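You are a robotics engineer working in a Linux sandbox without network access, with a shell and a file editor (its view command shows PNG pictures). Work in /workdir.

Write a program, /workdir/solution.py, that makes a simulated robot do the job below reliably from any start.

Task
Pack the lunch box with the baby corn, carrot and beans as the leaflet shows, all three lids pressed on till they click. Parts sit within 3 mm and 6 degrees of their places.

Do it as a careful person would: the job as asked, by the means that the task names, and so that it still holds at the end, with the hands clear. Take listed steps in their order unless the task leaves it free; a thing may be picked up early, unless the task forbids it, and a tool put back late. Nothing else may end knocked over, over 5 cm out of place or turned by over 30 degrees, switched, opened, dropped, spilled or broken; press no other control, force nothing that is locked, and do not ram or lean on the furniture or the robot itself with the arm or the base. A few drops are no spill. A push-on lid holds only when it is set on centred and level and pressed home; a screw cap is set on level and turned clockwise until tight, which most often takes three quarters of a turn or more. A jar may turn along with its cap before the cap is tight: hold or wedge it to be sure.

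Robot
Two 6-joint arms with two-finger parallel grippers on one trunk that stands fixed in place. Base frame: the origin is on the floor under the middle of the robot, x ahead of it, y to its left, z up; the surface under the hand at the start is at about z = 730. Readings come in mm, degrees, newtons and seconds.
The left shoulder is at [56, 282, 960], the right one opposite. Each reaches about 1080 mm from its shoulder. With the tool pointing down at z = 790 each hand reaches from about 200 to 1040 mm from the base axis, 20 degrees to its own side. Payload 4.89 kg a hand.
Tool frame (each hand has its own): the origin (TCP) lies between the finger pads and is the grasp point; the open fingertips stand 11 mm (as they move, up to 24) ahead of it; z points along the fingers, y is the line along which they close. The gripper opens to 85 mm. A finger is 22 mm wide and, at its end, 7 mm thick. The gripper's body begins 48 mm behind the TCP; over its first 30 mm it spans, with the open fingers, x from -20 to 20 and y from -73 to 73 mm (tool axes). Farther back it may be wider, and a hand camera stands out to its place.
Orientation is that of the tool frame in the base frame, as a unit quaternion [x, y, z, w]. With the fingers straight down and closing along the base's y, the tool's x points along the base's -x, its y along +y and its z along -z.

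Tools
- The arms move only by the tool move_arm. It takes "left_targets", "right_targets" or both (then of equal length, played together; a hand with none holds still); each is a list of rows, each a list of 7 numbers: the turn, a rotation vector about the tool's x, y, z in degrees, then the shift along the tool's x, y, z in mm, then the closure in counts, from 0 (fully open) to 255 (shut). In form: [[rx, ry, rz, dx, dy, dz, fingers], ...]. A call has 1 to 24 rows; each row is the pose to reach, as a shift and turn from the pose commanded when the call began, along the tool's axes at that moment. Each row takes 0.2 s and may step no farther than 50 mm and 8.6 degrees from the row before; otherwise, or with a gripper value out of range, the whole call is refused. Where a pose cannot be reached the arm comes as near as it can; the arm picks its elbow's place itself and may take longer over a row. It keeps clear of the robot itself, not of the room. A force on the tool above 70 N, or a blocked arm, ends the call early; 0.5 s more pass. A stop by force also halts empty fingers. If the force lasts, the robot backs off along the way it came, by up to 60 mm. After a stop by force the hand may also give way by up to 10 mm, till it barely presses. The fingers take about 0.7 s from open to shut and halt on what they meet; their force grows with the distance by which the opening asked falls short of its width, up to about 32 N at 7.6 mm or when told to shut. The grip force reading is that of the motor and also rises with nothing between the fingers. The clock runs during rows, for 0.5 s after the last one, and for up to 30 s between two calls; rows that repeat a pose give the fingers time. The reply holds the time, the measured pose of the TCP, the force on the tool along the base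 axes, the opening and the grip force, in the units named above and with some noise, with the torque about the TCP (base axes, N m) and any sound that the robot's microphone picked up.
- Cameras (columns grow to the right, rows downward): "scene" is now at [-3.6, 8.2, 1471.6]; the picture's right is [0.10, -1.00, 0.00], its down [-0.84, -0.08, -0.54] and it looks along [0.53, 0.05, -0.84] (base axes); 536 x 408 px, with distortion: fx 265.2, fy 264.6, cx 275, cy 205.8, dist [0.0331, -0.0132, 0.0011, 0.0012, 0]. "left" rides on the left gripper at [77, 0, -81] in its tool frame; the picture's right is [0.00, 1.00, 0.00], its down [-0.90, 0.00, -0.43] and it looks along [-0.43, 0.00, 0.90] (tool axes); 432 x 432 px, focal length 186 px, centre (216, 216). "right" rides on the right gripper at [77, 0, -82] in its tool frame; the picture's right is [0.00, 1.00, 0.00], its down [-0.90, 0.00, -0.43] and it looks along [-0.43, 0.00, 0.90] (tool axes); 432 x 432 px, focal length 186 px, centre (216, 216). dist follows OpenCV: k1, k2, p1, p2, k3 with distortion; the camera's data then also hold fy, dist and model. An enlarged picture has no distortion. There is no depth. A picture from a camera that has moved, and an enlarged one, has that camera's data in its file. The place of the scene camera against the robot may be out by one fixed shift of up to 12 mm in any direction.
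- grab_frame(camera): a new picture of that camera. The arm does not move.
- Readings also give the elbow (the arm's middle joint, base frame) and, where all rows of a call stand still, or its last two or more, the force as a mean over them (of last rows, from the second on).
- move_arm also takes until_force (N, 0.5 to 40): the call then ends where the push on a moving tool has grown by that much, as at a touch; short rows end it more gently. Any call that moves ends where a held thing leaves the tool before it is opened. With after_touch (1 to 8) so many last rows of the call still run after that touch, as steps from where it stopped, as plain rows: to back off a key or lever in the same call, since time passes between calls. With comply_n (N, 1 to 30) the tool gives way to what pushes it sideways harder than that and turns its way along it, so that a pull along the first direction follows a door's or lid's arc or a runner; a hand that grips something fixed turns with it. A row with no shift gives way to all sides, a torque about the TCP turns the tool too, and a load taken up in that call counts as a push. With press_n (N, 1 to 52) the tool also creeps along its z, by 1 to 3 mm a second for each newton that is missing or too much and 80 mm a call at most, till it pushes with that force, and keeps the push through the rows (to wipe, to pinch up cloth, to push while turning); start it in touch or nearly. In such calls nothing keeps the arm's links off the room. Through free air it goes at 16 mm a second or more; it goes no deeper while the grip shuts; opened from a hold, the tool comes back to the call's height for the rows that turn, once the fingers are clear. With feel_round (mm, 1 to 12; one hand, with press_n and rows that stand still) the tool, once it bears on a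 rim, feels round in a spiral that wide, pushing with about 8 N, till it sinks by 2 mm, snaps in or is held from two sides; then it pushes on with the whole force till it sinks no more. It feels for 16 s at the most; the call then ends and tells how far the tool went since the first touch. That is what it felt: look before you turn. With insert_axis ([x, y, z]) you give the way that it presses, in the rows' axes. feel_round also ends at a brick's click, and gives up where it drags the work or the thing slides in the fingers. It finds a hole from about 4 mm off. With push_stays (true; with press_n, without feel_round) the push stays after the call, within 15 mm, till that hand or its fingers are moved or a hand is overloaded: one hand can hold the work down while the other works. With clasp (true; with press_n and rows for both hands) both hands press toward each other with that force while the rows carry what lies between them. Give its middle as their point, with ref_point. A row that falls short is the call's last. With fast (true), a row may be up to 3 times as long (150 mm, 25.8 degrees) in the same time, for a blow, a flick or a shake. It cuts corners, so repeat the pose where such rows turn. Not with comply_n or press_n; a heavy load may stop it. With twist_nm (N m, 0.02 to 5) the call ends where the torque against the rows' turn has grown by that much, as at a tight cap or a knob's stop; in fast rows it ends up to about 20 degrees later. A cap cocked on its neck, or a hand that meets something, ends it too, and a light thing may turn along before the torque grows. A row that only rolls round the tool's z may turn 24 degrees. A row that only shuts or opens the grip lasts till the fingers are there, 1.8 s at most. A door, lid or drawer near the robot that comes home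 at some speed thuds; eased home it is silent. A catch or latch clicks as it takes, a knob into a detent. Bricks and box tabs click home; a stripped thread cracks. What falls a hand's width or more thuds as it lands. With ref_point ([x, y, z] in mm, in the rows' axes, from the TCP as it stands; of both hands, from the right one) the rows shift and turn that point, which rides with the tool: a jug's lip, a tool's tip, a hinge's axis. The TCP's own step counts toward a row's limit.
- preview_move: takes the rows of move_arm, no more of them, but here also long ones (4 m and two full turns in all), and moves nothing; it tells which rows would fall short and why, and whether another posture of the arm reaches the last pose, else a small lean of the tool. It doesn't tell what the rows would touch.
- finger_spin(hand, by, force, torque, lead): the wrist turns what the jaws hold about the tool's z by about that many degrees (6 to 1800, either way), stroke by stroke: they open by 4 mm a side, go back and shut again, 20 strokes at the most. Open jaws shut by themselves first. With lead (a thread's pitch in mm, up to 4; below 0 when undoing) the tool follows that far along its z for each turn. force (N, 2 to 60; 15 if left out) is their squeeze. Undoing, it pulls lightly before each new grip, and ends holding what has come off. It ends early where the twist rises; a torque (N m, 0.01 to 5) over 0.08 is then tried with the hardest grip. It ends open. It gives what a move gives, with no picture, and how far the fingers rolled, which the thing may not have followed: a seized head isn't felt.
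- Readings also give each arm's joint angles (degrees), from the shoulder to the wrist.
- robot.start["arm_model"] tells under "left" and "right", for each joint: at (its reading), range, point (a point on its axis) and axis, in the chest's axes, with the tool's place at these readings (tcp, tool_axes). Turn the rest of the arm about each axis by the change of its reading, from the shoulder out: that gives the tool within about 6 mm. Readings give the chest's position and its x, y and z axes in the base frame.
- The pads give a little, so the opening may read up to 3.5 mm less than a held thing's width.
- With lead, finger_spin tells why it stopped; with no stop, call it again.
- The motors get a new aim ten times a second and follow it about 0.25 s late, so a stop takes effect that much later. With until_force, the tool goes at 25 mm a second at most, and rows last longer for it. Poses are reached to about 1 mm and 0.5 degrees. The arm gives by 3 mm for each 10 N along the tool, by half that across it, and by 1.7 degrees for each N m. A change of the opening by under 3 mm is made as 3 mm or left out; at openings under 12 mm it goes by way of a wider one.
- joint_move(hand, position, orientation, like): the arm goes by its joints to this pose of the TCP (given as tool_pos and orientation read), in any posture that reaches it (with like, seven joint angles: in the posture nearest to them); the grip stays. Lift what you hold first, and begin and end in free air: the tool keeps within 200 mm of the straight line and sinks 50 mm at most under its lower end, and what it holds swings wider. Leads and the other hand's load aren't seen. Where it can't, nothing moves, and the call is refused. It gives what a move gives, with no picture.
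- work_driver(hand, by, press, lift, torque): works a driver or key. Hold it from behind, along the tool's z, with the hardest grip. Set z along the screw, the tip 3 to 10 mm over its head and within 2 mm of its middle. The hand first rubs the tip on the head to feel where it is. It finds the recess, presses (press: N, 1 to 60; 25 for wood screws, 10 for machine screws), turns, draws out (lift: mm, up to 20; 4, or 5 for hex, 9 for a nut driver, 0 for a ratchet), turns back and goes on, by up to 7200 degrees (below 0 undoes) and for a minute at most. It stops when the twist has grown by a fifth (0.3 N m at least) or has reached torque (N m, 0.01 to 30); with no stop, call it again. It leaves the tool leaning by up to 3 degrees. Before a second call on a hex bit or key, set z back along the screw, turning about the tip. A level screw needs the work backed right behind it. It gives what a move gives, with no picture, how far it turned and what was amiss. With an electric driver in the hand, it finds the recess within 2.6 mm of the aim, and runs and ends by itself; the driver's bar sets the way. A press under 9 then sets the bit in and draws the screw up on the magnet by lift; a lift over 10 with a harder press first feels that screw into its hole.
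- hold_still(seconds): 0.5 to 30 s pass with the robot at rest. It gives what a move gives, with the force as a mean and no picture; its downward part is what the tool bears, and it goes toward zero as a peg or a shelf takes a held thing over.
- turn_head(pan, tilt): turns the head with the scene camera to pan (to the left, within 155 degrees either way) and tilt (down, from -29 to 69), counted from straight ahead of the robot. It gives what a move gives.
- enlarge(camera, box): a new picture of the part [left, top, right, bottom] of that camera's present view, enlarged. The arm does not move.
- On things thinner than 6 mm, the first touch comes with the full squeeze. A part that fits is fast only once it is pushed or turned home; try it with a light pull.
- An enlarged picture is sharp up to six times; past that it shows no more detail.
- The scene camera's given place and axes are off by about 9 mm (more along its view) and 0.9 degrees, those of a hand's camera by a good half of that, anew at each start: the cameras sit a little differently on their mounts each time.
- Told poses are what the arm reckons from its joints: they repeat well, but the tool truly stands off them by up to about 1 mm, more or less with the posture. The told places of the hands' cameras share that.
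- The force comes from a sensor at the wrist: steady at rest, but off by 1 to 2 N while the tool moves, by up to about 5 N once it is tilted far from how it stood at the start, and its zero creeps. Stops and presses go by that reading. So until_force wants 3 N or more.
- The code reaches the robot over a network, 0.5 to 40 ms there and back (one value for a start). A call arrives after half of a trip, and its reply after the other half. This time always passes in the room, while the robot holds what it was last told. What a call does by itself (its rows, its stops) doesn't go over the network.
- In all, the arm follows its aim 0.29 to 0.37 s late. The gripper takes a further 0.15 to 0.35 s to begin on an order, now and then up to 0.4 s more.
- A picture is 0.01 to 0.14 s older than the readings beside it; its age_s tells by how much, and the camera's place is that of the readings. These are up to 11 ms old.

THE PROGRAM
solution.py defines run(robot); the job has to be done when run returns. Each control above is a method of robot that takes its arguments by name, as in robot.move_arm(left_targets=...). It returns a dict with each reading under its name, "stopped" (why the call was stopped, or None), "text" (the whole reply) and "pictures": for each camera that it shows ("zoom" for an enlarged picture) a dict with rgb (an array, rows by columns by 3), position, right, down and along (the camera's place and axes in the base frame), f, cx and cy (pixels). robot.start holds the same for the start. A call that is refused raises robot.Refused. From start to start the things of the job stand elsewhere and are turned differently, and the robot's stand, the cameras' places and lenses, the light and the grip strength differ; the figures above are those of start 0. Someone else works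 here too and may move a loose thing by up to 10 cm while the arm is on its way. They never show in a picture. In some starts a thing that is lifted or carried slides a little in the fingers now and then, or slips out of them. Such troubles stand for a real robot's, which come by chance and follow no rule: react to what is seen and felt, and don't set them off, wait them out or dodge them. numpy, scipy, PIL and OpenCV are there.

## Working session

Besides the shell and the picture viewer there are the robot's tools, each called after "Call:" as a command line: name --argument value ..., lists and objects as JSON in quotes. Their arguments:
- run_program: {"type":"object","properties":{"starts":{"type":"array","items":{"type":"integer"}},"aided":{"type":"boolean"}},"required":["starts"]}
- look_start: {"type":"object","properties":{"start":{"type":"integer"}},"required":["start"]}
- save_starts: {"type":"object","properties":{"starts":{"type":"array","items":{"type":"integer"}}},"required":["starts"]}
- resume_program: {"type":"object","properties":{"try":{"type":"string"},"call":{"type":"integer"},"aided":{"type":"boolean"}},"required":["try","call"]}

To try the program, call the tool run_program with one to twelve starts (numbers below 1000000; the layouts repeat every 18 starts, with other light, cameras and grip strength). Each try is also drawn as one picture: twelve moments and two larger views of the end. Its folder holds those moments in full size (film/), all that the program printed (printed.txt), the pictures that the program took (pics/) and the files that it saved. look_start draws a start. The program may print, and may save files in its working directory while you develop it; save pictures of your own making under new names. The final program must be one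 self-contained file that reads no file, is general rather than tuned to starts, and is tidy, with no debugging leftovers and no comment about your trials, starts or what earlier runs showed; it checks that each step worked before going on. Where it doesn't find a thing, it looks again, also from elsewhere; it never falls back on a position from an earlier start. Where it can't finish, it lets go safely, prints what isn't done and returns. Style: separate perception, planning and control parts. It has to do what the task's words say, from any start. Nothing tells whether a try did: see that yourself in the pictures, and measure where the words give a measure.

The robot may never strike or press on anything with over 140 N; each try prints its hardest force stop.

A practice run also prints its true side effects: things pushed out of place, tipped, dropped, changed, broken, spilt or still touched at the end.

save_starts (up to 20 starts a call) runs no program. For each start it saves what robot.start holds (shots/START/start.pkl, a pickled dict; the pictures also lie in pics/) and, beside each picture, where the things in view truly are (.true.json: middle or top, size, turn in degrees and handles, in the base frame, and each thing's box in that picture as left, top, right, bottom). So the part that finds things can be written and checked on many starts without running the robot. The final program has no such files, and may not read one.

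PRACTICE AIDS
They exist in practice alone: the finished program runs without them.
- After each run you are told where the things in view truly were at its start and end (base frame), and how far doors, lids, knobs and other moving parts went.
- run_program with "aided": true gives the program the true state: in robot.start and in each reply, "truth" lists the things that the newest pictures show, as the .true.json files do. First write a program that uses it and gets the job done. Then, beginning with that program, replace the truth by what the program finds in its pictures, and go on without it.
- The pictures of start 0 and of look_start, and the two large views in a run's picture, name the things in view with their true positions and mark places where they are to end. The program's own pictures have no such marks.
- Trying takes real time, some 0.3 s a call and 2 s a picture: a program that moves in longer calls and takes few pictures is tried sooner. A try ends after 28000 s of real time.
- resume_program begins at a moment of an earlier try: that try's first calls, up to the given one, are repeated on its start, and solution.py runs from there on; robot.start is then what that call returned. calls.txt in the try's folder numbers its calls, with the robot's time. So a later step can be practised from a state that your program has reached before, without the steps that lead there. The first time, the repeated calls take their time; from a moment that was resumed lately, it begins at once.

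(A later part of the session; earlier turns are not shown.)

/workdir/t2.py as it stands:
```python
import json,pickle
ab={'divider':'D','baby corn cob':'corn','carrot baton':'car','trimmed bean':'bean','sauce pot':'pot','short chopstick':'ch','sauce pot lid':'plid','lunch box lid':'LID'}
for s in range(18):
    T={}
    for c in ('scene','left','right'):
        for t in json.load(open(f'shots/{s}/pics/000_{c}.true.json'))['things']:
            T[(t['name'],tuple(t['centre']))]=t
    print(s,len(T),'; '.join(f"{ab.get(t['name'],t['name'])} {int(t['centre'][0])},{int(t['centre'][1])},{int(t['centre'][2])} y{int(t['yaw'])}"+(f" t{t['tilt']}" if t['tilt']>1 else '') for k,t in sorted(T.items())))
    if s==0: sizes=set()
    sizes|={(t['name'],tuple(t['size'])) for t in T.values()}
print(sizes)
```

```bash
cd /workdir && cat src/00_head.py src/05_parts.py
```

```text
"""Packs the lunch box as its leaflet shows and presses the three lids on till they click.

Units are mm, degrees and newtons. A pose is a 4x4 matrix in the base frame. The pose of a
hand is that of its tool turned upright: z points away from the fingers, which close along y,
and the camera rides on the -x side.
"""
from dataclasses import dataclass

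import cv2
import numpy as np
from scipy import ndimage
from scipy.optimize import least_squares
from scipy.spatial.transform import Rotation


class Setback(Exception):
    """A step did not work; it may work when it is tried afresh."""


# ---------------------------------------------------------------------------------- geometry

def frame(x=0.0, y=0.0, z=0.0, yaw=0.0, pitch=0.0, roll=0.0):
    """The pose with this origin, turned about z, then its own y, then its own x."""
    angles = np.radians([yaw, pitch, roll])
    (ca, cb, cc), (sa, sb, sc) = np.cos(angles), np.sin(angles)
    return np.array([[ca * cb, ca * sb * sc - sa * cc, ca * sb * cc + sa * sc, x],
                     [sa * cb, sa * sb * sc + ca * cc, sa * sb * cc - ca * sc, y],
                     [-sb, cb * sc, cb * cc, z],
                     [0.0, 0.0, 0.0, 1.0]])


def coords(pose):
    """The six arguments of frame() that give this pose."""
    angles = [np.arctan2(pose[1, 0], pose[0, 0]), -np.arcsin(np.clip(pose[2, 0], -1, 1)),
              np.arctan2(pose[2, 1], pose[2, 2])]
    return np.r_[pose[:3, 3], np.degrees(angles)]


def inverse(pose):
    return np.linalg.inv(pose)


def apply(pose, points):
    return np.asarray(points) @ pose[:3, :3].T + pose[:3, 3]


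def raised(pose, by):
    return frame(z=by) @ pose


def at_height(pose, z):
    return raised(pose, z - pose[2, 3])


def levelled(pose):
    return frame(*coords(pose)[:4])


def apart(a, b):
    """The level distance between two poses."""
    return float(np.hypot(*(a[:2, 3] - b[:2, 3])))


def wrapped(angle, period=360.0):
    return (angle + period / 2) % period - period / 2


HALF_TURN = frame(yaw=180)
UPRIGHT = frame(pitch=180)      # from a tool's frame to its hand's, and back


# ------------------------------------------------------------------- the parts and their places

def slab(length, width, bottom, top, corner=0.0):
    """The corner points of an upright block, its upright edges rounded with this radius."""
    ring = [(sx * (length / 2 - corner) + corner * np.cos(angle),
             sy * (width / 2 - corner) + corner * np.sin(angle))
            for quarter, (sx, sy) in enumerate([(1, 1), (-1, 1), (-1, -1), (1, -1)])
            for angle in np.radians(90 * quarter + np.linspace(0, 90, 4 if corner else 1))]
    return np.array([(x, y, z) for z in (bottom, top) for x, y in ring])


def bevelled(length, width, height, bevel):
    return np.vstack([slab(length, width, bevel - height / 2, height / 2 - bevel),
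                      slab(length - 2 * bevel, width - 2 * bevel, -height / 2, height / 2)])


def turned(profile, sides=12):
    """Points on a body that is round about x; the profile holds pairs of x and radius."""
    angles = np.arange(sides) * 2 * np.pi / sides
    return np.array([(x, r * np.cos(a), r * np.sin(a)) for x, r in profile for a in angles])


def disc(profile):
    """Points on a body that is round about z."""
    return turned(profile, 36)[:, [1, 2, 0]]


@dataclass(frozen=True, eq=False)
class Kind:
    """A sort of thing. Its origin is its middle, and the fingers take it across its y."""
    name: str
    tint: str
    size: tuple
    shape: np.ndarray       # points whose outline is what a camera sees in that tint
    spread: tuple           # how far its z, yaw, pitch and roll may lie from a first guess
    period: float = 180.0   # it looks the same after this turn about z
    dim_foot: bool = False  # only its top edges show sharply


ROD = (6, 20, 15, 0)
BOX = Kind("box", "teal", (106, 206, 44), slab(106.3, 206.3, -19, 21.6, 6), (1, 20, 0, 0), dim_foot=True)
DIVIDER = Kind("divider", "white", (99, 3.6, 31), slab(99, 3.6, -15.5, 15.5), (0.5, 20, 0.5, 1), dim_foot=True)
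CORN = Kind("baby corn", "yellow", (82, 14.5, 14),
            turned([(-41, 6.5), (-37, 7.8), (-10, 7.7), (20, 6.4), (36, 5.1), (41, 2.1)]), ROD, 360)
CARROT = Kind("carrot", "orange", (78, 12, 12), bevelled(78, 12, 12, 0.7), (6, 20, 15, 10))
BEAN = Kind("bean", "green", (80, 10, 10), turned([(-40, 5.4), (40, 5.4)]), ROD)
POT = Kind("sauce pot", "rim", (41, 41, 23), disc([(11.5, 19.2)]), (6, 0, 20, 20))
POT_LID = Kind("sauce pot lid", "red", (41, 41, 12),
               disc([(-6, 17.2), (-1, 20.6), (6, 20.6)]), (6, 0, 15, 15))
LID = Kind("box lid", "deep teal", (206, 106, 21), slab(184, 29, -1.5, 10.5), (4, 20, 3, 1), dim_foot=True)
CHOPSTICK = Kind("chopstick", "red", (170, 6.5, 7), turned([(-85, 4.2), (85, 2.3)]),
                 (6, 20, 4, 0), 360)
COVER = Kind("chopstick cover", "teal", (189.5, 35.7, 14), slab(189.5, 35.7, -7, 7), (4, 20, 3, 1), dim_foot=True)
```

```bash
cd /workdir && cat src/10_perception.py
```

```text
# -------------------------------------------------------------------------------- perception

# For each tint: how much of it a colour holds, a damping for dark colours, and the share of
# the brightness from which a colour counts as that tint.
TINTS = {
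    "teal": (lambda r, g, b: np.minimum(g, b) - r, 40, 0.11),
    "deep teal": (lambda r, g, b: np.minimum(g, b) - r, 5, 0.3),
    "green": (lambda r, g, b: np.minimum(2.2 * g - 2 * r, g - b), 15, 0.28),
    "yellow": (lambda r, g, b: g - b - np.maximum(r - g, 2 * (g - r) - 0.1 * g), 40, 0.11),
    "orange": (lambda r, g, b: np.minimum(g - b, r - g), 100, 0.15),
    "red": (lambda r, g, b: r - 2 * g + b, 30, 0.30),
    "white": (lambda r, g, b: np.minimum(r, b) - 0.7 * np.maximum(r, g), 100, 0.08),
    "wood": (lambda r, g, b: r - g, 10, 0.13),
}
BOARD_COLOUR = np.array([1.0, 0.774, 0.644])    # under white light
RIM_WIDTH = 3.0


def tint_score(colours, tint):
    """About +1 for colours of this tint, 0 at its border and -1 or less for others."""
    amount, damping, border = TINTS[tint]
    return amount(*np.moveaxis(colours, -1, 0)) / (colours.max(-1) + damping) / border - 1


def camera_pose(picture):
    left, _, right = np.linalg.svd(np.transpose([picture[k] for k in ("right", "down", "along")]))
    pose = frame(*picture["position"])
    pose[:3, :3] = left @ right
    return pose


class View:
    """A picture with the place of its camera: a mount on a carrier, which is the hand."""

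    def __init__(self, picture, carrier, mount, gains=1.0):
        self.image = (picture["rgb"] * gains).astype(np.float32)
        self.focal = picture["f"]
        self.centre = np.array([picture["cx"], picture["cy"]]) - 0.5
        self.carrier = carrier
        self.camera = carrier @ mount
        self.hidden = np.zeros(self.image.shape[:2], np.uint8)

    def project(self, points):
        """The pixels of these points, and the size of a pixel there in mm."""
        local = (np.asarray(points) - self.camera[:3, 3]) @ self.camera[:3, :3]
        grain = np.maximum(local[..., 2], 1.0) / self.focal
        return local[..., :2] / grain[..., None] + self.centre, grain

    def hide(self, points):
        """Marks what lies within the outline of these points as not to be looked at."""
        pixels = np.clip(self.project(points)[0], -2e4, 2e4).astype(np.int32)
        cv2.fillConvexPoly(self.hidden, cv2.convexHull(pixels), 1)

    def sample(self, pixels):
        """The colours at a grid of pixels, and which of them can be seen."""
        u, v = np.moveaxis(pixels.astype(np.float32), -1, 0)
        colours = cv2.remap(self.image, u, v, cv2.INTER_LINEAR, borderMode=cv2.BORDER_REPLICATE)
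        return colours, cv2.remap(self.hidden, u, v, cv2.INTER_NEAREST, borderValue=1) == 0

    def plan_view(self, pose, half, cell):
        """The square round a pose's origin as seen down its z: columns along x, rows along y."""
        steps = np.arange(-round(half / cell), round(half / cell) + 1) * cell
        x, y = np.meshgrid(steps, steps)
        return self.sample(self.project(apply(pose, np.dstack([x, y, 0 * x])))[0])


def block_matches(layer, length, width):
    """How well, and at which yaw, a block of this size in cells stands out at each cell."""
    size, middle = layer.shape[::-1], ((len(layer) - 1) / 2,) * 2
    length, width = int(length) | 1, int(width) | 1
    best, best_yaw = np.full(layer.shape, -1.0, np.float32), np.zeros(layer.shape)
    for yaw in np.arange(0, 180, np.clip(50 * width / length, 2, 5)):
        spin = cv2.getRotationMatrix2D(middle, yaw, 1)
        spun = cv2.warpAffine(layer, spin, size)
        half = cv2.blur(spun, (length // 2 | 1, width))
        side, end = cv2.blur(spun, (length, 3)), cv2.blur(spun, (3, width))
        inside = np.minimum(np.roll(half, length // 4, 1), np.roll(half, -(length // 4), 1))
        around = [np.roll(side, sign * (width // 2 + 5), 0) for sign in (1, -1)]
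        around += [np.roll(end, sign * (length // 2 + 5), 1) for sign in (1, -1)]
        match = inside - (np.max(around, 0) + np.mean(around, 0)) / 2
        match = cv2.warpAffine(match, spin, size, flags=cv2.INTER_LINEAR | cv2.WARP_INVERSE_MAP)
        best_yaw[match > best] = yaw
        best = np.maximum(best, match)
    return best, best_yaw


def ring_matches(colours, seen, radius):
    """How well a thin, bright, closed ring of about this radius in cells lies round each cell."""
    light = np.log(colours.min(-1) + 20)
    ridges = cv2.morphologyEx(light, cv2.MORPH_TOPHAT, np.ones((5, 5)))
    ridges = np.clip(ridges / 0.15 - 0.2, 0, 1) * seen
    y, x = np.mgrid[-20:21, -20:21]
    band = np.clip(1 - (np.hypot(x, y) / radius - 0.93) ** 2 / 0.13, 0, 1)
    sector = np.floor(np.arctan2(y, x) / np.pi * 6) % 12
    arcs = [cv2.filter2D(ridges, -1, band * (sector == k) / radius) for k in range(12)]
    return cv2.blur(np.minimum(np.sort(arcs, 0)[:4], 1).mean(0), (3, 3)), np.zeros(light.shape)


def detect(view, kind, around, half, count):
    """Rough level poses, at the height of `around`, of up to `count` things like this kind."""
    middle, cell = frame(*around[:3, 3]), 1.5
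    colours, seen = view.plan_view(raised(middle, kind.shape[:, 2].mean()), half * 1.2 + 60, cell)
    length, width = np.ptp(kind.shape, axis=0)[:2] / cell
    if kind.tint == "rim":
        match, yaws = ring_matches(colours, seen, length / 2)
    else:
        layer = np.clip(0.5 + 1.5 * tint_score(colours, kind.tint), 0, 1) * seen
        match, yaws = block_matches(layer.astype(np.float32), length, max(width, 3))
    y, x = (np.indices(match.shape) - len(match) // 2) * cell
    match[np.maximum(abs(x), abs(y)) > half] = 0
    poses = []
    while len(poses) < count and match.max() > 0.2:
        peak = np.unravel_index(match.argmax(), match.shape)
        local = frame(x[peak], y[peak], 0, yaws[peak])
        poses.append(middle @ local)
        offsets = abs(apply(inverse(local), np.dstack([x, y, 0 * x])))
        match[(offsets[..., 0] < length * cell * 0.8) & (offsets[..., 1] < width * cell * 0.6 + 4)] = 0
    return poses


def detect_box(view, around, half):
    """The poses of broad teal patches that have the box's outline, the likeliest first."""
    middle, cell = frame(*around[:3, 3]), 3.0
    colours, seen = view.plan_view(middle, half + 140, cell)
    teal = ndimage.binary_closing((tint_score(colours, BOX.tint) > 0) & seen)
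    teal = ndimage.binary_opening(ndimage.binary_fill_holes(teal), iterations=3).astype(np.uint8)
    patches = cv2.findContours(teal, cv2.RETR_EXTERNAL, cv2.CHAIN_APPROX_SIMPLE)[0]
    fits = []
    for centre, (across, along), yaw in map(cv2.minAreaRect, patches):
        if min(across, along) * cell > 0.8 * BOX.size[0]:
            x, y = (np.array(centre) - len(teal) // 2) * cell
            rough = middle @ frame(x, y, 0, wrapped(yaw + 90 * (across > along), 180))
            fits.append(fit(BOX, rough, [view], (30, 30, 15, 20, 0, 0), (24.0, 16.0, 8.0, 4.0, 2.0)))
    return [pose for pose, quality in sorted(fits, key=lambda f: -f[1]) if quality > 0.5]


def outline(view, kind, pose):
    """Points of a thing, in its own frame, along its outline, and the outward ways in the picture."""
    pixels = view.project(apply(pose, kind.shape))[0]
    corners = cv2.convexHull(pixels.astype(np.float32), returnPoints=False)[:, 0]
    points, normals = [], []
    for a, b in zip(corners, np.roll(corners, -1)):
        du, dv = pixels[b] - pixels[a]
        length = np.hypot(du, dv) + 1e-9
        count = int(np.clip(0.45 * length ** 0.75, 1, 120))
        shares = (np.arange(count)[:, None] + 0.5) / count
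        points.append(kind.shape[a] + shares * (kind.shape[b] - kind.shape[a]))
        normals.append(np.tile([dv / length, -du / length], (count, 1)))
    return np.vstack(points), np.vstack(normals)


class Trace:
    """The edges that a view shows within `reach` mm of a thing's supposed outline."""

    def __init__(self, view, kind, pose, reach):
        points, normals = outline(view, kind, pose)
        pixels, grain = view.project(apply(pose, points))
        margin = RIM_WIDTH / 2 if kind.tint == "rim" else 0.0
        stride = np.maximum((reach + margin) / grain / 14, 0.4)[:, None] * normals
        steps = np.arange(-20, 21)
        lines = pixels[:, None] + stride[:, None] * steps[:, None]
        samples = [view.sample(lines + (shift * normals[:, ::-1] * [1, -1])[:, None])
                   for shift in (-1, 0, 1)]
        colours = np.mean([sample[0] for sample in samples], 0)
        seen = samples[1][1][:, 12:29].all(1)
        step_mm = np.linalg.norm(stride, axis=1) * grain
        if kind.tint == "rim":
            strength = sharp = self.rim_strength(colours, margin / step_mm)
        else:
            score = tint_score(colours, kind.tint)
            strength, sharp = self.fall(np.clip(score, -1.5, 0.8)), self.fall(score)
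        within = abs(steps) * step_mm[:, None] <= np.maximum(reach, 2 * grain)[:, None]
        peak = (strength * within * (1 - (steps / 24) ** 2)).argmax(1)
        rows = np.arange(len(peak))
        weights = (np.maximum(sharp, 0) * (abs(steps - steps[peak, None]) <= 4)) ** 3 + 1e-12
        offsets = np.clip(weights @ steps / weights.sum(1), steps[peak] - 4, steps[peak] + 4)
        found = seen & (strength[rows, peak] > 0.035)
        self.view, self.visible = view, int(seen.sum())
        self.points, self.normals = points[found], normals[found]
        self.pixels = (pixels + stride * offsets[:, None])[found]
        blurred = kind.dim_foot & (points[:, 2] < kind.shape[:, 2].max() - 0.5)
        self.doubt = (np.hypot(0.5, 0.25 / grain) * np.where(blurred, 4, 1))[found]

    @staticmethod
    def fall(values):
        return -ndimage.gaussian_filter1d(values, 1.5, axis=1, order=1, mode="nearest")

    def rim_strength(self, colours, half_width):
        """High where the light rises half a rim before and falls half a rim after."""
        fall = self.fall(np.log(colours.min(-1) + 20))
        rows, columns = np.indices(fall.shape)
        after, before = (np.maximum(sign * ndimage.map_coordinates(
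            fall, [rows, columns + sign * half_width[:, None]], order=1), 0) for sign in (1, -1))
        return 4 * np.sqrt((after + 0.001) * (before + 0.001))

    def misses(self, pose):
        """How far each edge lies off the outline at this pose, in units of its uncertainty."""
        pixels = self.view.project(apply(pose, self.points))[0]
        return ((pixels - self.pixels) * self.normals).sum(1) / self.doubt


def adjust(misses, start, spread):
    """The values, expected within `spread` of zero, that make the misses least."""
    spread = np.asarray(spread, float)
    free = spread > 0

    def filled(values):
        full = np.zeros(len(spread))
        full[free] = values
        return full

    def costs(values):
        miss = misses(filled(values))
        return np.r_[np.sign(miss) * np.sqrt(np.log1p(miss ** 2 / 3) / 2), values / spread[free]]

    return filled(least_squares(costs, start[free], x_scale=spread[free], max_nfev=25).x)


def agreement(traces, pose):
    """The share of the visible outline that fits this pose, in the view that fits worst."""
    return min((abs(t.misses(pose)) < 2.5).sum() / max(t.visible, 15) for t in traces)


def fit(kind, guess, views, spread=None, reaches=(7.0, 4.0, 2.0, 1.2)):
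    """The pose near a guess at which a thing's outline fits the views, and how well it does."""
    spread = (20, 20, *kind.spread) if spread is None else spread
    change = np.zeros(6)
    for reach in reaches:
        traces = [Trace(view, kind, guess @ frame(*change), reach) for view in views]
        change = adjust(lambda values: np.concatenate(
            [trace.misses(guess @ frame(*values)) for trace in traces]) / reach, change, spread)
    pose = guess @ frame(*change)
    return pose, agreement(traces, pose)


def ways_to_lie(kind):
    """Turns from a rough level pose at which to begin fitting."""
    if kind is POT:
        return [frame()] + [frame(z=-4, yaw=yaw, pitch=22) for yaw in (0, 90, 180, 270)]
    return [frame(yaw=yaw) for yaw in np.arange(0, kind.period, 180)]


def recognise(kind, rough, views):
    """The best fit over the ways in which a thing may lie at a rough pose."""
    return max((fit(kind, rough @ way, views) for way in ways_to_lie(kind)), key=lambda f: f[1])


def calibrate(views, mount, box):
    """The camera's true mount and the box's pose from several views, and how well they fit."""
    def box_at(values):
        for view in views:
            view.camera = view.carrier @ mount @ frame(*values[6:])
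        return box @ frame(*values[:6])

    def misses(values):
        pose = box_at(values)
        return np.concatenate([trace.misses(pose) for trace in traces]) / reach

    change = np.zeros(12)
    for reach in (14.0, 8.0, 4.0, 2.0, 1.2):
        traces = [Trace(view, BOX, box_at(change), reach) for view in views]
        change = adjust(misses, change, (30, 30, 0.1, 10, 0, 0, 6, 6, 15, 0.7, 0.7, 0.7))
    return mount @ frame(*change[6:]), box_at(change), agreement(traces, box_at(change))


def rough_balance(picture):
    """Gains that make the brighter half of a picture nearly grey."""
    colours = picture["rgb"].reshape(-1, 3) + 1.0
    colours = colours[colours.min(1) >= np.median(colours.min(1))]
    gains = 1 / np.median(colours / colours[:, :1], 0)
    return gains / gains.mean()


def white_balance(views, box):
    """Gains that give the board round the box the colour that it has under white light."""
    around = apply(box, [slab(BOX.size[0] + gap, BOX.size[1] + gap, -22, -22, 60)
                         for gap in range(70, 110, 4)])
    samples = [view.sample(view.project(around)[0]) for view in views]
    colours = np.vstack([colours[seen] for colours, seen in samples]) + 1
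    gains = BOARD_COLOUR / np.median(colours / colours[:, :1], 0)
    return gains / gains.mean()


def finger_shapes(width):
    """Points round each finger and its links, in the hand's frame."""
    inner, tip = width / 2 - 1, fingertip(width) + 1.5
    section = [(12.5, inner, -tip), (12.5, inner + 10, -tip), (14, inner + 18, 12 - tip),
               (12.5, inner, 38 - tip), (21, inner + 36, 48 - tip), (21, inner + 36, 75)]
    finger = np.array([(sign * x, y, z) for x, y, z in section for sign in (1, -1)])
    return [finger, finger * [1, -1, 1], slab(44, 90, 44, 75)]


def fingertip(width):
    """How far the fingertips stand ahead of the grasp point at this opening."""
    return float(np.interp(width, [0, 20, 41, 60, 85], [24.3, 24, 22, 18.5, 11]))
```

```bash
cd /workdir && cat src/30_control.py; cat dev/util.py; cat dev/p1.py
```

```text
# ----------------------------------------------------------------------------------- control

class Arm:
    """One arm with its gripper and camera. Keeps track of the pose last commanded."""

    def __init__(self, robot, side):
        self.robot, self.side = robot, side
        self.reply = robot.start
        self.aim = self.pose
        self.counts = self.to_counts(self.width)
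        model = robot.start["arm_model"][side]
        self.shoulder = np.array(model["point"][0][:2])
        self.arm_offset = np.subtract(model["point"][1], model["point"][0]) @ model["axis"][1]
        self.told_mount = inverse(self.pose) @ camera_pose(robot.start["pictures"][side])
        self.mount = self.told_mount

    def reading(self, name):
        return self.reply[f"{self.side}_{name}"]

    @property
    def pose(self):
        tool = frame(*self.reading("tool_pos"))
        tool[:3, :3] = Rotation.from_quat(self.reading("orientation")).as_matrix()
        return tool @ UPRIGHT

    @property
    def width(self):
        return self.reading("gripper_width")

    @staticmethod
    def to_counts(width):
        return int(np.clip(round(255 * (1 - width / FULL_OPENING)), 0, 255))

    def heading(self, pose):
        """The hand's yaw at this place when the wrist is in the middle of its range."""
        dx, dy = pose[:2, 3] - self.shoulder
        return np.degrees(np.arctan2(dy, dx) - np.arcsin(self.arm_offset / np.hypot(dx, dy)))

    def wrist_turn(self, pose):
        return wrapped(coords(pose)[3] - self.heading(pose))

    def path(self, poses, step):
        """Row poses through these poses, slower at each corner and within the wrist's range."""
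        corners = [coords(pose) for pose in (self.aim, *poses)]
        for corner, pose in zip(corners, (self.aim, *poses)):
            corner[3] = self.heading(pose) + self.wrist_turn(pose)
        rows = []
        for a, b in zip(corners, corners[1:]):
            length = max(np.linalg.norm((b - a)[:3]) / step, np.abs(b - a)[3:].sum() / 8.4)
            weights = [1.0] if length < 0.4 else [0.35] + [1.0] * int(np.ceil(length - 0.7)) + [0.35]
            rows += [frame(*(a + (b - a) * share)) for share in np.cumsum(weights) / sum(weights)]
        return rows

    def play(self, poses, **options):
        """Goes through the poses, a row each. Tells whether a touch that was asked for came."""
        for first in range(0, len(poses), 24):
            batch = poses[first:first + 24]
            steps = [UPRIGHT @ inverse(self.aim) @ pose @ UPRIGHT for pose in batch]
            rows = [[*Rotation.from_matrix(step[:3, :3]).as_rotvec(degrees=True).tolist(),
                     *step[:3, 3].tolist(), self.counts] for step in steps]
            self.reply = self.robot.move_arm(**{f"{self.side}_targets": rows}, **options)
            stop = self.reply["stopped"]
            if stop or "out of reach" in self.reply["text"]:
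                self.aim = self.pose
                if stop and "as was asked" in stop:
                    return True
                raise Setback(stop or f"the {self.side} hand cannot reach there")
            self.aim = batch[-1]
        return False

    def move(self, *poses, width=None, step=48.0, rest=0):
        if width is not None:
            self.counts = self.to_counts(width)
        self.play(self.path(poses, step) + [poses[-1]] * rest)


import pickle, numpy as np, cv2, glob, sys
from PIL import Image
def grid(ims,cols,out='/workdir/tmp/a.png',scale=1):
    ims=[np.dstack([i]*3) if i.ndim==2 else i for i in ims]; ims=[np.clip(i,0,255).astype(np.uint8) for i in ims]
    h=max(i.shape[0] for i in ims); w=max(i.shape[1] for i in ims)
    ims=[np.pad(i,((0,h-i.shape[0]),(0,w-i.shape[1]),(0,0))) for i in ims]
    while len(ims)%cols: ims.append(ims[0]*0)
    M=np.vstack([np.hstack(ims[i:i+cols]) for i in range(0,len(ims),cols)])
    if scale!=1: M=cv2.resize(M,None,fx=scale,fy=scale,interpolation=cv2.INTER_AREA if scale<1 else cv2.INTER_CUBIC)
    Image.fromarray(M).save(out)
def load(d): return pickle.load(open(f'/workdir/runs/{d}/log.pkl','rb'))
def src(g,*names):
    for f in sorted(glob.glob('/workdir/src/*.py')):
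        if not names or any(n in f for n in names): exec(compile(open(f).read(),f,'exec'),g)
def overlay(g,v,kind,pose,txt=''):
    im=np.clip(v.image,0,255).astype(np.uint8).copy(); im[v.hidden>0]=im[v.hidden>0]//2+np.uint8([0,0,60])
    px=v.project(g['apply'](pose,kind.shape))[0]; cv2.polylines(im,[cv2.convexHull(np.clip(px*16,-3e5,3e5).astype(np.int32))],True,(255,0,255),1,cv2.LINE_AA,4)
    t=g['Trace'](v,kind,pose,1.2)
    for p,m in zip(t.pixels,t.misses(pose)): cv2.circle(im,tuple(int(round(a)) for a in p),1,(0,255,0) if abs(m)<2.5 else (0,0,255),-1)
    cv2.putText(im,txt,(3,18),0,.6,(0,0,0),4); cv2.putText(im,txt,(3,18),0,.6,(255,255,0),1); return im
from util import *
import time
src(globals(),'00','05','10')
def mk(e,mount,gains=1.):
    H=camera_pose(e['pic'])@inverse(e['mount']); H[:3,3]=e['hand'][:3,3]; v=View(e['pic'],H,mount,gains)
    for f in finger_shapes(e['width']): v.hide(apply(H,f))
    return v
def cal(L,side):
    E=[e for e in L if e['side']==side and e['tag']=='cal']; m=E[0]['mount']; g0=rough_balance([e for e in L if e['side']==side][0]['pic']); V=[mk(e,m,g0) for e in E]; b=frame(*E[0]['box'],764)
    b0=at_height(detect_box(V[0],b@frame(30,-20),100)[0],764); g=g0*white_balance(V,b0); V=[mk(e,m,g) for e in E+[[e for e in L if e['side']==side and e['tag']=='survey'][1 if side=='left' else 2]]]
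    m2,b2,q=calibrate(V,m,b0); return m2,g,b2,q,V,b,m
if __name__=='__main__':
  ims=[]; C={}
  for s in (1,6,7,11,12,17):
    L=load(f'014_start{s}')
    for side in('left','right'):
        t=time.time(); m2,g,b2,q,V,b,m=cal(L,side); C[s,side]=m2,g
        print(s,side,np.round(g,2),np.round(coords(inverse(m)@m2),2),np.round(coords(inverse(b)@b2)[:4],2),round(q,2),round(time.time()-t,1))
        print('      ',[np.round(coords(inverse(b2)@fit(BOX,b2,[v],(9,9,0,9,0,0),(2,1.2))[0])[[0,1,3]],2).tolist() for v in V])
        if (s,side) in((1,'right'),(12,'left')): ims+=[overlay(globals(),v,BOX,b2) for v in V]
  grid(ims,4,scale=.9); pickle.dump(C,open('../tmp/cal.pkl','wb'))
```

```bash
cd /workdir && python t2.py; cat dev/collect.py dev/p2.py
```

```text
0 16 corn 404,251,749 y-67; corn 542,195,749 y171; corn 672,286,749 y27; car 361,390,745 y76 t15; car 367,-61,748 y-82; car 475,290,748 y63; D 597,-95,757 y0; D 597,55,757 y0; LID 646,-342,752 y7; pot 319,-265,748 y-138 t24; plid 449,-344,748 y179; ch 365,-295,754 y-90; ch 405,-295,754 y-90; bean 360,41,747 y-57; bean 455,382,747 y-128 t21; bean 585,401,735 y0 t180
1 16 corn 627,147,749 y69; corn 723,-33,749 y54; corn 727,203,748 y-138 t23; car 400,-96,748 y44; car 410,42,748 y-40; car 733,304,745 y133 t18; D 647,-145,757 y0; D 647,5,757 y0; LID 663,-345,752 y-90; pot 707,-190,753 y43; plid 503,-320,748 y-90; ch 415,-345,754 y-90; ch 455,-345,754 y-90; bean 366,197,735 y-104 t90; bean 435,232,747 y112; bean 583,347,743 y-105 t13
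2 16 corn 551,137,749 y-149; corn 642,231,749 y56; corn 697,7,737 y79 t44; car 343,-81,748 y-68; car 534,285,747 y-111 t17; car 632,125,748 y-70; D 597,-195,757 y0; D 597,-45,757 y0; LID 613,-395,752 y-90; pot 339,-217,753 y109; plid 453,-370,748 y-90; ch 365,-395,754 y-90; ch 405,-395,754 y-90; bean 377,207,747 y12; bean 434,148,747 y-35; bean 440,259,747 y2
3 16 corn 646,176,749 y-144; corn 735,405,749 y-122; corn 843,415,743 y39 t18; car 487,92,748 y89; car 541,232,748 y-103; car 776,311,748 y-144; D 747,-45,757 y0; D 747,105,757 y0; LID 792,-319,752 y68; pot 490,4,753 y0; plid 603,-220,748 y-90; ch 515,-245,754 y-90; ch 555,-245,754 y-90; bean 512,310,747 y32; bean 522,415,747 y156; bean 608,445,744 y102 t13
4 16 corn 289,-46,749 y82; corn 352,213,749 y59; corn 537,362,749 y106; car 553,199,748 y-118; car 604,278,748 y-98; car 636,135,744 y-116 t21; D 547,-95,757 y0; D 547,55,757 y0; LID 588,-378,752 y-113; pot 329,-138,753 y-84; plid 403,-270,748 y-90; ch 315,-295,754 y-90; ch 355,-295,754 y-90; bean 331,349,747 y-29; bean 430,394,744 y96 t13; bean 630,381,735 y-88
5 16 corn 512,390,737 y4 t90; corn 523,282,749 y81; corn 809,243,749 y85; car 476,73,745 y-72 t31; car 652,369,748 y-46; car 756,395,745 y-112 t13; D 747,-95,757 y0; D 747,55,757 y0; LID 765,-341,752 y-83; pot 513,-115,753 y-47; plid 603,-270,748 y-90; ch 515,-295,754 y-90; ch 555,-295,754 y-90; bean 602,141,747 y-169; bean 748,237,747 y-121; bean 794,-17,747 y-45
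6 16 corn 647,24,749 y123; corn 656,-100,749 y73; corn 701,161,737 y-124 t90; car 411,107,748 y86; car 480,111,748 y82; car 497,332,748 y103 t18; D 597,-145,757 y0; D 597,5,757 y0; LID 600,-397,752 y85; pot 372,-165,753 y88; plid 453,-320,748 y-90; ch 365,-345,754 y-90; ch 405,-345,754 y-90; bean 320,28,735 y86 t42; bean 346,159,747 y-44; bean 601,325,747 y-17
7 16 corn 309,147,749 y-160; corn 586,146,749 y-3; corn 604,18,749 y-134; car 288,-8,748 y-83; car 444,358,748 y99; car 633,378,736 y131; D 547,-95,757 y0; D 547,55,757 y0; LID 563,-295,752 y-90; pot 285,-134,753 y53; plid 403,-270,748 y-90; ch 315,-295,754 y-90; ch 355,-295,754 y-90; bean 304,410,735 y-151 t42; bean 509,356,747 y-35; bean 548,196,747 y-170
8 16 corn 477,280,749 y16; corn 677,235,749 y152; corn 724,414,737 y160 t90; car 446,363,748 y16; car 668,25,748 y-85; car 780,283,746 y169 t16; D 697,-95,757 y0; D 697,55,757 y0; LID 713,-295,752 y-90; pot 436,-46,753 y-180; plid 553,-270,748 y-90; ch 465,-295,754 y-90; ch 505,-295,754 y-90; bean 449,77,747 y-37; bean 536,206,747 y13; bean 624,337,747 y-79
9 16 corn 451,263,749 y159; corn 627,22,749 y-98; corn 681,401,746 y-22 t21; car 458,363,748 y-11; car 632,311,748 y-136; car 680,142,746 y10 t15; D 597,5,757 y0; D 597,155,757 y0; LID 613,-195,752 y-90; pot 453,-85,753 y-90; plid 453,-170,748 y-90; ch 365,-195,754 y-90; ch 405,-195,754 y-90; bean 314,352,735 y-70 t138; bean 390,-34,747 y-87; bean 409,522,735 y-3 t42
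10 16 corn 359,209,749 y-6; corn 403,449,749 y-95; corn 558,389,749 y172; car 342,478,748 y56; car 616,490,745 y-134 t17; car 682,373,746 y165 t15; D 597,5,757 y0; D 597,155,757 y0; LID 607,-244,752 y92; pot 339,65,753 y-15; plid 453,-170,748 y-90; ch 365,-195,754 y-90; ch 405,-195,754 y-90; bean 402,313,747 y138; bean 491,482,747 y57 t20; bean 662,190,747 y-140
11 16 corn 527,405,749 y175; corn 717,446,737 y-165; corn 764,278,749 y26; car 474,195,748 y136; car 559,442,736 y4; car 655,252,748 y-120; D 697,-45,757 y0; D 697,105,757 y0; LID 713,-245,752 y-90; pot 790,36,748 y99 t22; plid 548,-267,748 y79; ch 465,-245,754 y-90; ch 505,-245,754 y-90; bean 413,298,735 y107 t180; bean 438,10,747 y28; bean 714,327,747 y-176
12 16 corn 676,454,743 y103 t15; corn 730,356,749 y-79; corn 767,478,737 y150 t90; car 468,412,736 y80; car 551,446,736 y3; car 559,224,748 y37; D 747,-45,757 y0; D 747,105,757 y0; LID 776,-311,752 y-92; pot 508,-5,753 y-15; plid 601,-313,748 y5; ch 515,-245,754 y-90; ch 555,-245,754 y-90; bean 563,342,747 y112; bean 796,216,747 y-7; bean 812,157,747 y-11
13 16 corn 509,250,749 y94; corn 582,168,749 y-171; corn 614,426,749 y15; car 408,128,748 y-162; car 410,448,743 y-35 t16; car 512,351,748 y83; D 647,-45,757 y0; D 647,105,757 y0; LID 664,-222,752 y-86; pot 402,-65,753 y-28; plid 503,-220,748 y-90; ch 415,-245,754 y-90; ch 455,-245,754 y-90; bean 369,220,735 y102; bean 441,350,747 y40; bean 601,50,747 y-97
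14 16 corn 578,218,749 y81; corn 709,197,749 y18; corn 799,-35,737 y79 t179; car 458,36,748 y75; car 518,258,748 y131; car 752,127,748 y-141; D 697,-145,757 y0; D 697,5,757 y0; LID 713,-345,752 y-90; pot 754,-186,753 y-36; plid 553,-320,748 y-90; ch 465,-345,754 y-90; ch 505,-345,754 y-90; bean 464,-61,747 y37; bean 522,349,743 y112 t12; bean 579,130,747 y-14
15 16 corn 659,447,737 y-178; corn 724,376,749 y-175; corn 741,345,749 y180; car 514,423,748 y36; car 609,287,748 y-97; car 747,68,748 y46; D 697,-45,757 y0; D 697,105,757 y0; LID 713,-245,752 y-90; pot 462,-55,753 y-52; plid 553,-220,748 y-90; ch 465,-245,754 y-90; ch 505,-245,754 y-90; bean 413,94,735 y98; bean 438,252,747 y-148; bean 635,175,747 y165
16 16 corn 566,146,749 y-103; corn 663,195,749 y123; corn 735,355,745 y18 t19; car 409,104,748 y-14; car 410,8,748 y-141; car 495,379,748 y30; D 647,-95,757 y0; D 647,55,757 y0; LID 674,-383,752 y72; pot 401,-91,753 y76; plid 503,-270,748 y-90; ch 415,-295,754 y-90; ch 455,-295,754 y-90; bean 539,303,747 y119; bean 644,278,747 y-5; bean 648,397,743 y72 t13
17 16 corn 744,224,749 y-172; corn 785,-31,749 y86; corn 883,164,737 y-89 t90; car 468,80,736 y93; car 616,145,748 y161; car 777,88,748 y96; D 747,-145,757 y0; D 747,5,757 y0; LID 780,-443,751 y-95 t4; pot 469,-121,748 y-151 t25; plid 603,-320,748 y-90; ch 515,-345,754 y-90; ch 555,-345,754 y-90; bean 512,86,747 y108; bean 532,214,747 y-174; bean 563,346,743 y59 t14
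{('short chopstick', (170.0, 7.0, 7.0)), ('divider', (4.0, 99.0, 31.0)), ('baby corn cob', (82.0, 15.0, 14.0)), ('sauce pot', (41.0, 41.0, 23.0)), ('sauce pot lid', (41.0, 41.0, 12.0)), ('trimmed bean', (80.0, 11.0, 10.0)), ('carrot baton', (78.0, 12.0, 12.0)), ('lunch box lid', (206.0, 106.0, 21.0))}
import pickle
FULL_OPENING=85.2
def camera_pose(p):
    u,_,v=np.linalg.svd(np.array([p['right'],p['down'],p['along']]).T); T=frame(*p['position']); T[:3,:3]=u@v; return T
def run(robot):
    A={s:Arm(robot,s) for s in('left','right')}; log=[]
    T=robot.start['truth']; dv=np.array([t['centre'] for t in T if t['name']=='divider']); bx,by=dv[0,0]-124,dv[:,1].mean()
    def pic(a,tag,box=None,pts=None):
        if pts is not None:
            q=apply(inverse(a.pose@a.mount),pts); uv=q[:,:2]/q[:,2:]*185.5+216; lo,hi=uv.min(0),uv.max(0); s=int(np.clip((hi-lo).max(),72,432)); c=np.clip((lo+hi)/2-s/2,0,432-s).astype(int); box=[int(c[0]),int(c[1]),int(c[0]+s),int(c[1]+s)]
        r=robot.grab_frame(camera=a.side) if box is None or box[2]-box[0]>400 else robot.enlarge(camera=a.side,box=box)
        log.append(dict(tag=tag,side=a.side,pic=list(r['pictures'].values())[0],hand=a.pose,width=a.width,mount=a.told_mount,truth=r.get('truth'),box=(bx,by)))
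        return r.get('truth')
    def cube(c,e): return np.array([[c[0]+i*e[0],c[1]+j*e[1],c[2]+k*e[2]] for i in(-1,1) for j in(-1,1) for k in(-1,1)])
    park={'left':frame(480,440,1030),'right':frame(480,-440,1030)}
    A['left'].move(park['left'])
    for s in('right','left'):
        a=A[s]; sg=1 if s=='left' else -1
        a.move(frame(bx+30,by+sg*250,1070),rest=1); pic(a,'survey'); pic(a,'survey',[0,0,300,300]); pic(a,'survey',[132,0,432,300])
        for z,yaw in((990,-60),(990,45),(990,150),(870,180),(870,90),(870,0)):
            a.move(frame(bx,by,z,-sg*yaw),rest=1); pic(a,'cal',pts=cube([bx,by,764],[65,115,22]))
        for t in T:
            c=t['centre']
            if (c[1]>by+100)!=(s=='left'): continue
            yaw=t['yaw']+(90 if t['name']=='divider' else 0)
            if 'pot' in t['name']: yaw=90
            h=a.heading(frame(*c)); yaw=h+wrapped(yaw-h,180); G=frame(c[0],c[1],750,yaw)
            side=1 if (inverse(G)@[bx,by,750,1])[1]>0 else -1
            try:
                for k,P in enumerate((G@frame(30,side*70,140),G@frame(0,0,85))):
                    a.move(P,width=85,rest=1)
                    if k==0:
                        tr=pic(a,'wide '+t['name']); tt=[u for u in tr if u['name']==t['name']]
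                    e=np.array(t['size'])/2+[15,15,0]
                    pic(a,f'close{k} '+t['name'],pts=apply(frame(*c,t['yaw']),cube([0,0,0],e))); log[-1]['thing']=t
            except Setback as e: print(t['name'],c,e)
            a.move(at_height(a.aim,890))
        a.move(park[s])
    pickle.dump(log,open('log.pkl','wb'))
from p1 import *
C=pickle.load(open('../tmp/cal.pkl','rb'))
K={'divider':DIVIDER,'baby corn cob':CORN,'carrot baton':CARROT,'trimmed bean':BEAN,'sauce pot':POT,'short chopstick':CHOPSTICK,'sauce pot lid':POT_LID,'lunch box lid':LID}
def err(k,t,p):
    c=coords(p); dy=0 if k in(POT,POT_LID) else wrapped(c[3]-t['yaw']-(90 if k is DIVIDER else 0),k.period)
    tilt=np.degrees(np.arccos(p[2,2])); return np.r_[c[:3]-t['centre'],dy,tilt-t['tilt'] if t['tilt']<35 else tilt]
if __name__=='__main__':
  R={}; bad=[]
  for s in (1,6,7,11,12,17):
    L=load(f'014_start{s}')
    for i,e in enumerate(L):
        if not e['tag'].startswith('wide'): continue
        t=L[i+1]['thing']; k=K[t['name']]; V=[mk(x,*C[s,e['side']]) for x in L[i:i+3]]
        ar=frame(*t['centre'][:2],742+k.size[2]/2+(8 if k is CHOPSTICK else 0)); D=detect(V[0],k,ar,120,3)
        if not D: print('none',s,t['name']); continue
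        d=min(D,key=lambda d:apart(d,ar)); p0,q0=recognise(k,d,V[1:2]); p,q=fit(k,p0,V[1:]); er=err(k,t,p)
        R.setdefault(k.name,[]).append(np.r_[er,q0,q,apart(d,ar),np.linalg.norm((p0-p)[:3,3])])
        if q<.7 or np.abs(er[:3]).max()>1.6 or abs(er[3])>2: bad+=[overlay(globals(),v,k,p,f'{s} q{q:.2f} {np.round(er,1)}') for v in V[1:]]
  np.set_printoptions(precision=2,suppress=True,linewidth=200)
  for k,r in R.items(): r=np.array(r); print(k,len(r),'mean',r.mean(0)[:5],'max',abs(r).max(0)[[0,1,2,3,4,7,8]],'q',np.median(r[:,5:7],0),r[:,5:7].min(0))
  print(len(bad)//2); grid(bad[:20],5,scale=.75)
```

View /workdir/start0/pics/000_scene.png

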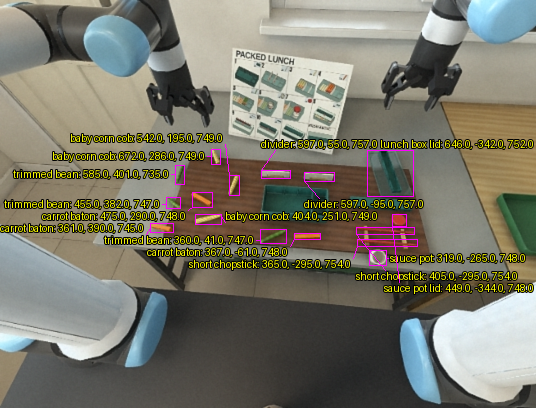

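View /workdir/tmp/leafN.png

```text
The path /workdir/tmp/leafN.png does not exist. Please provide a valid path.
```

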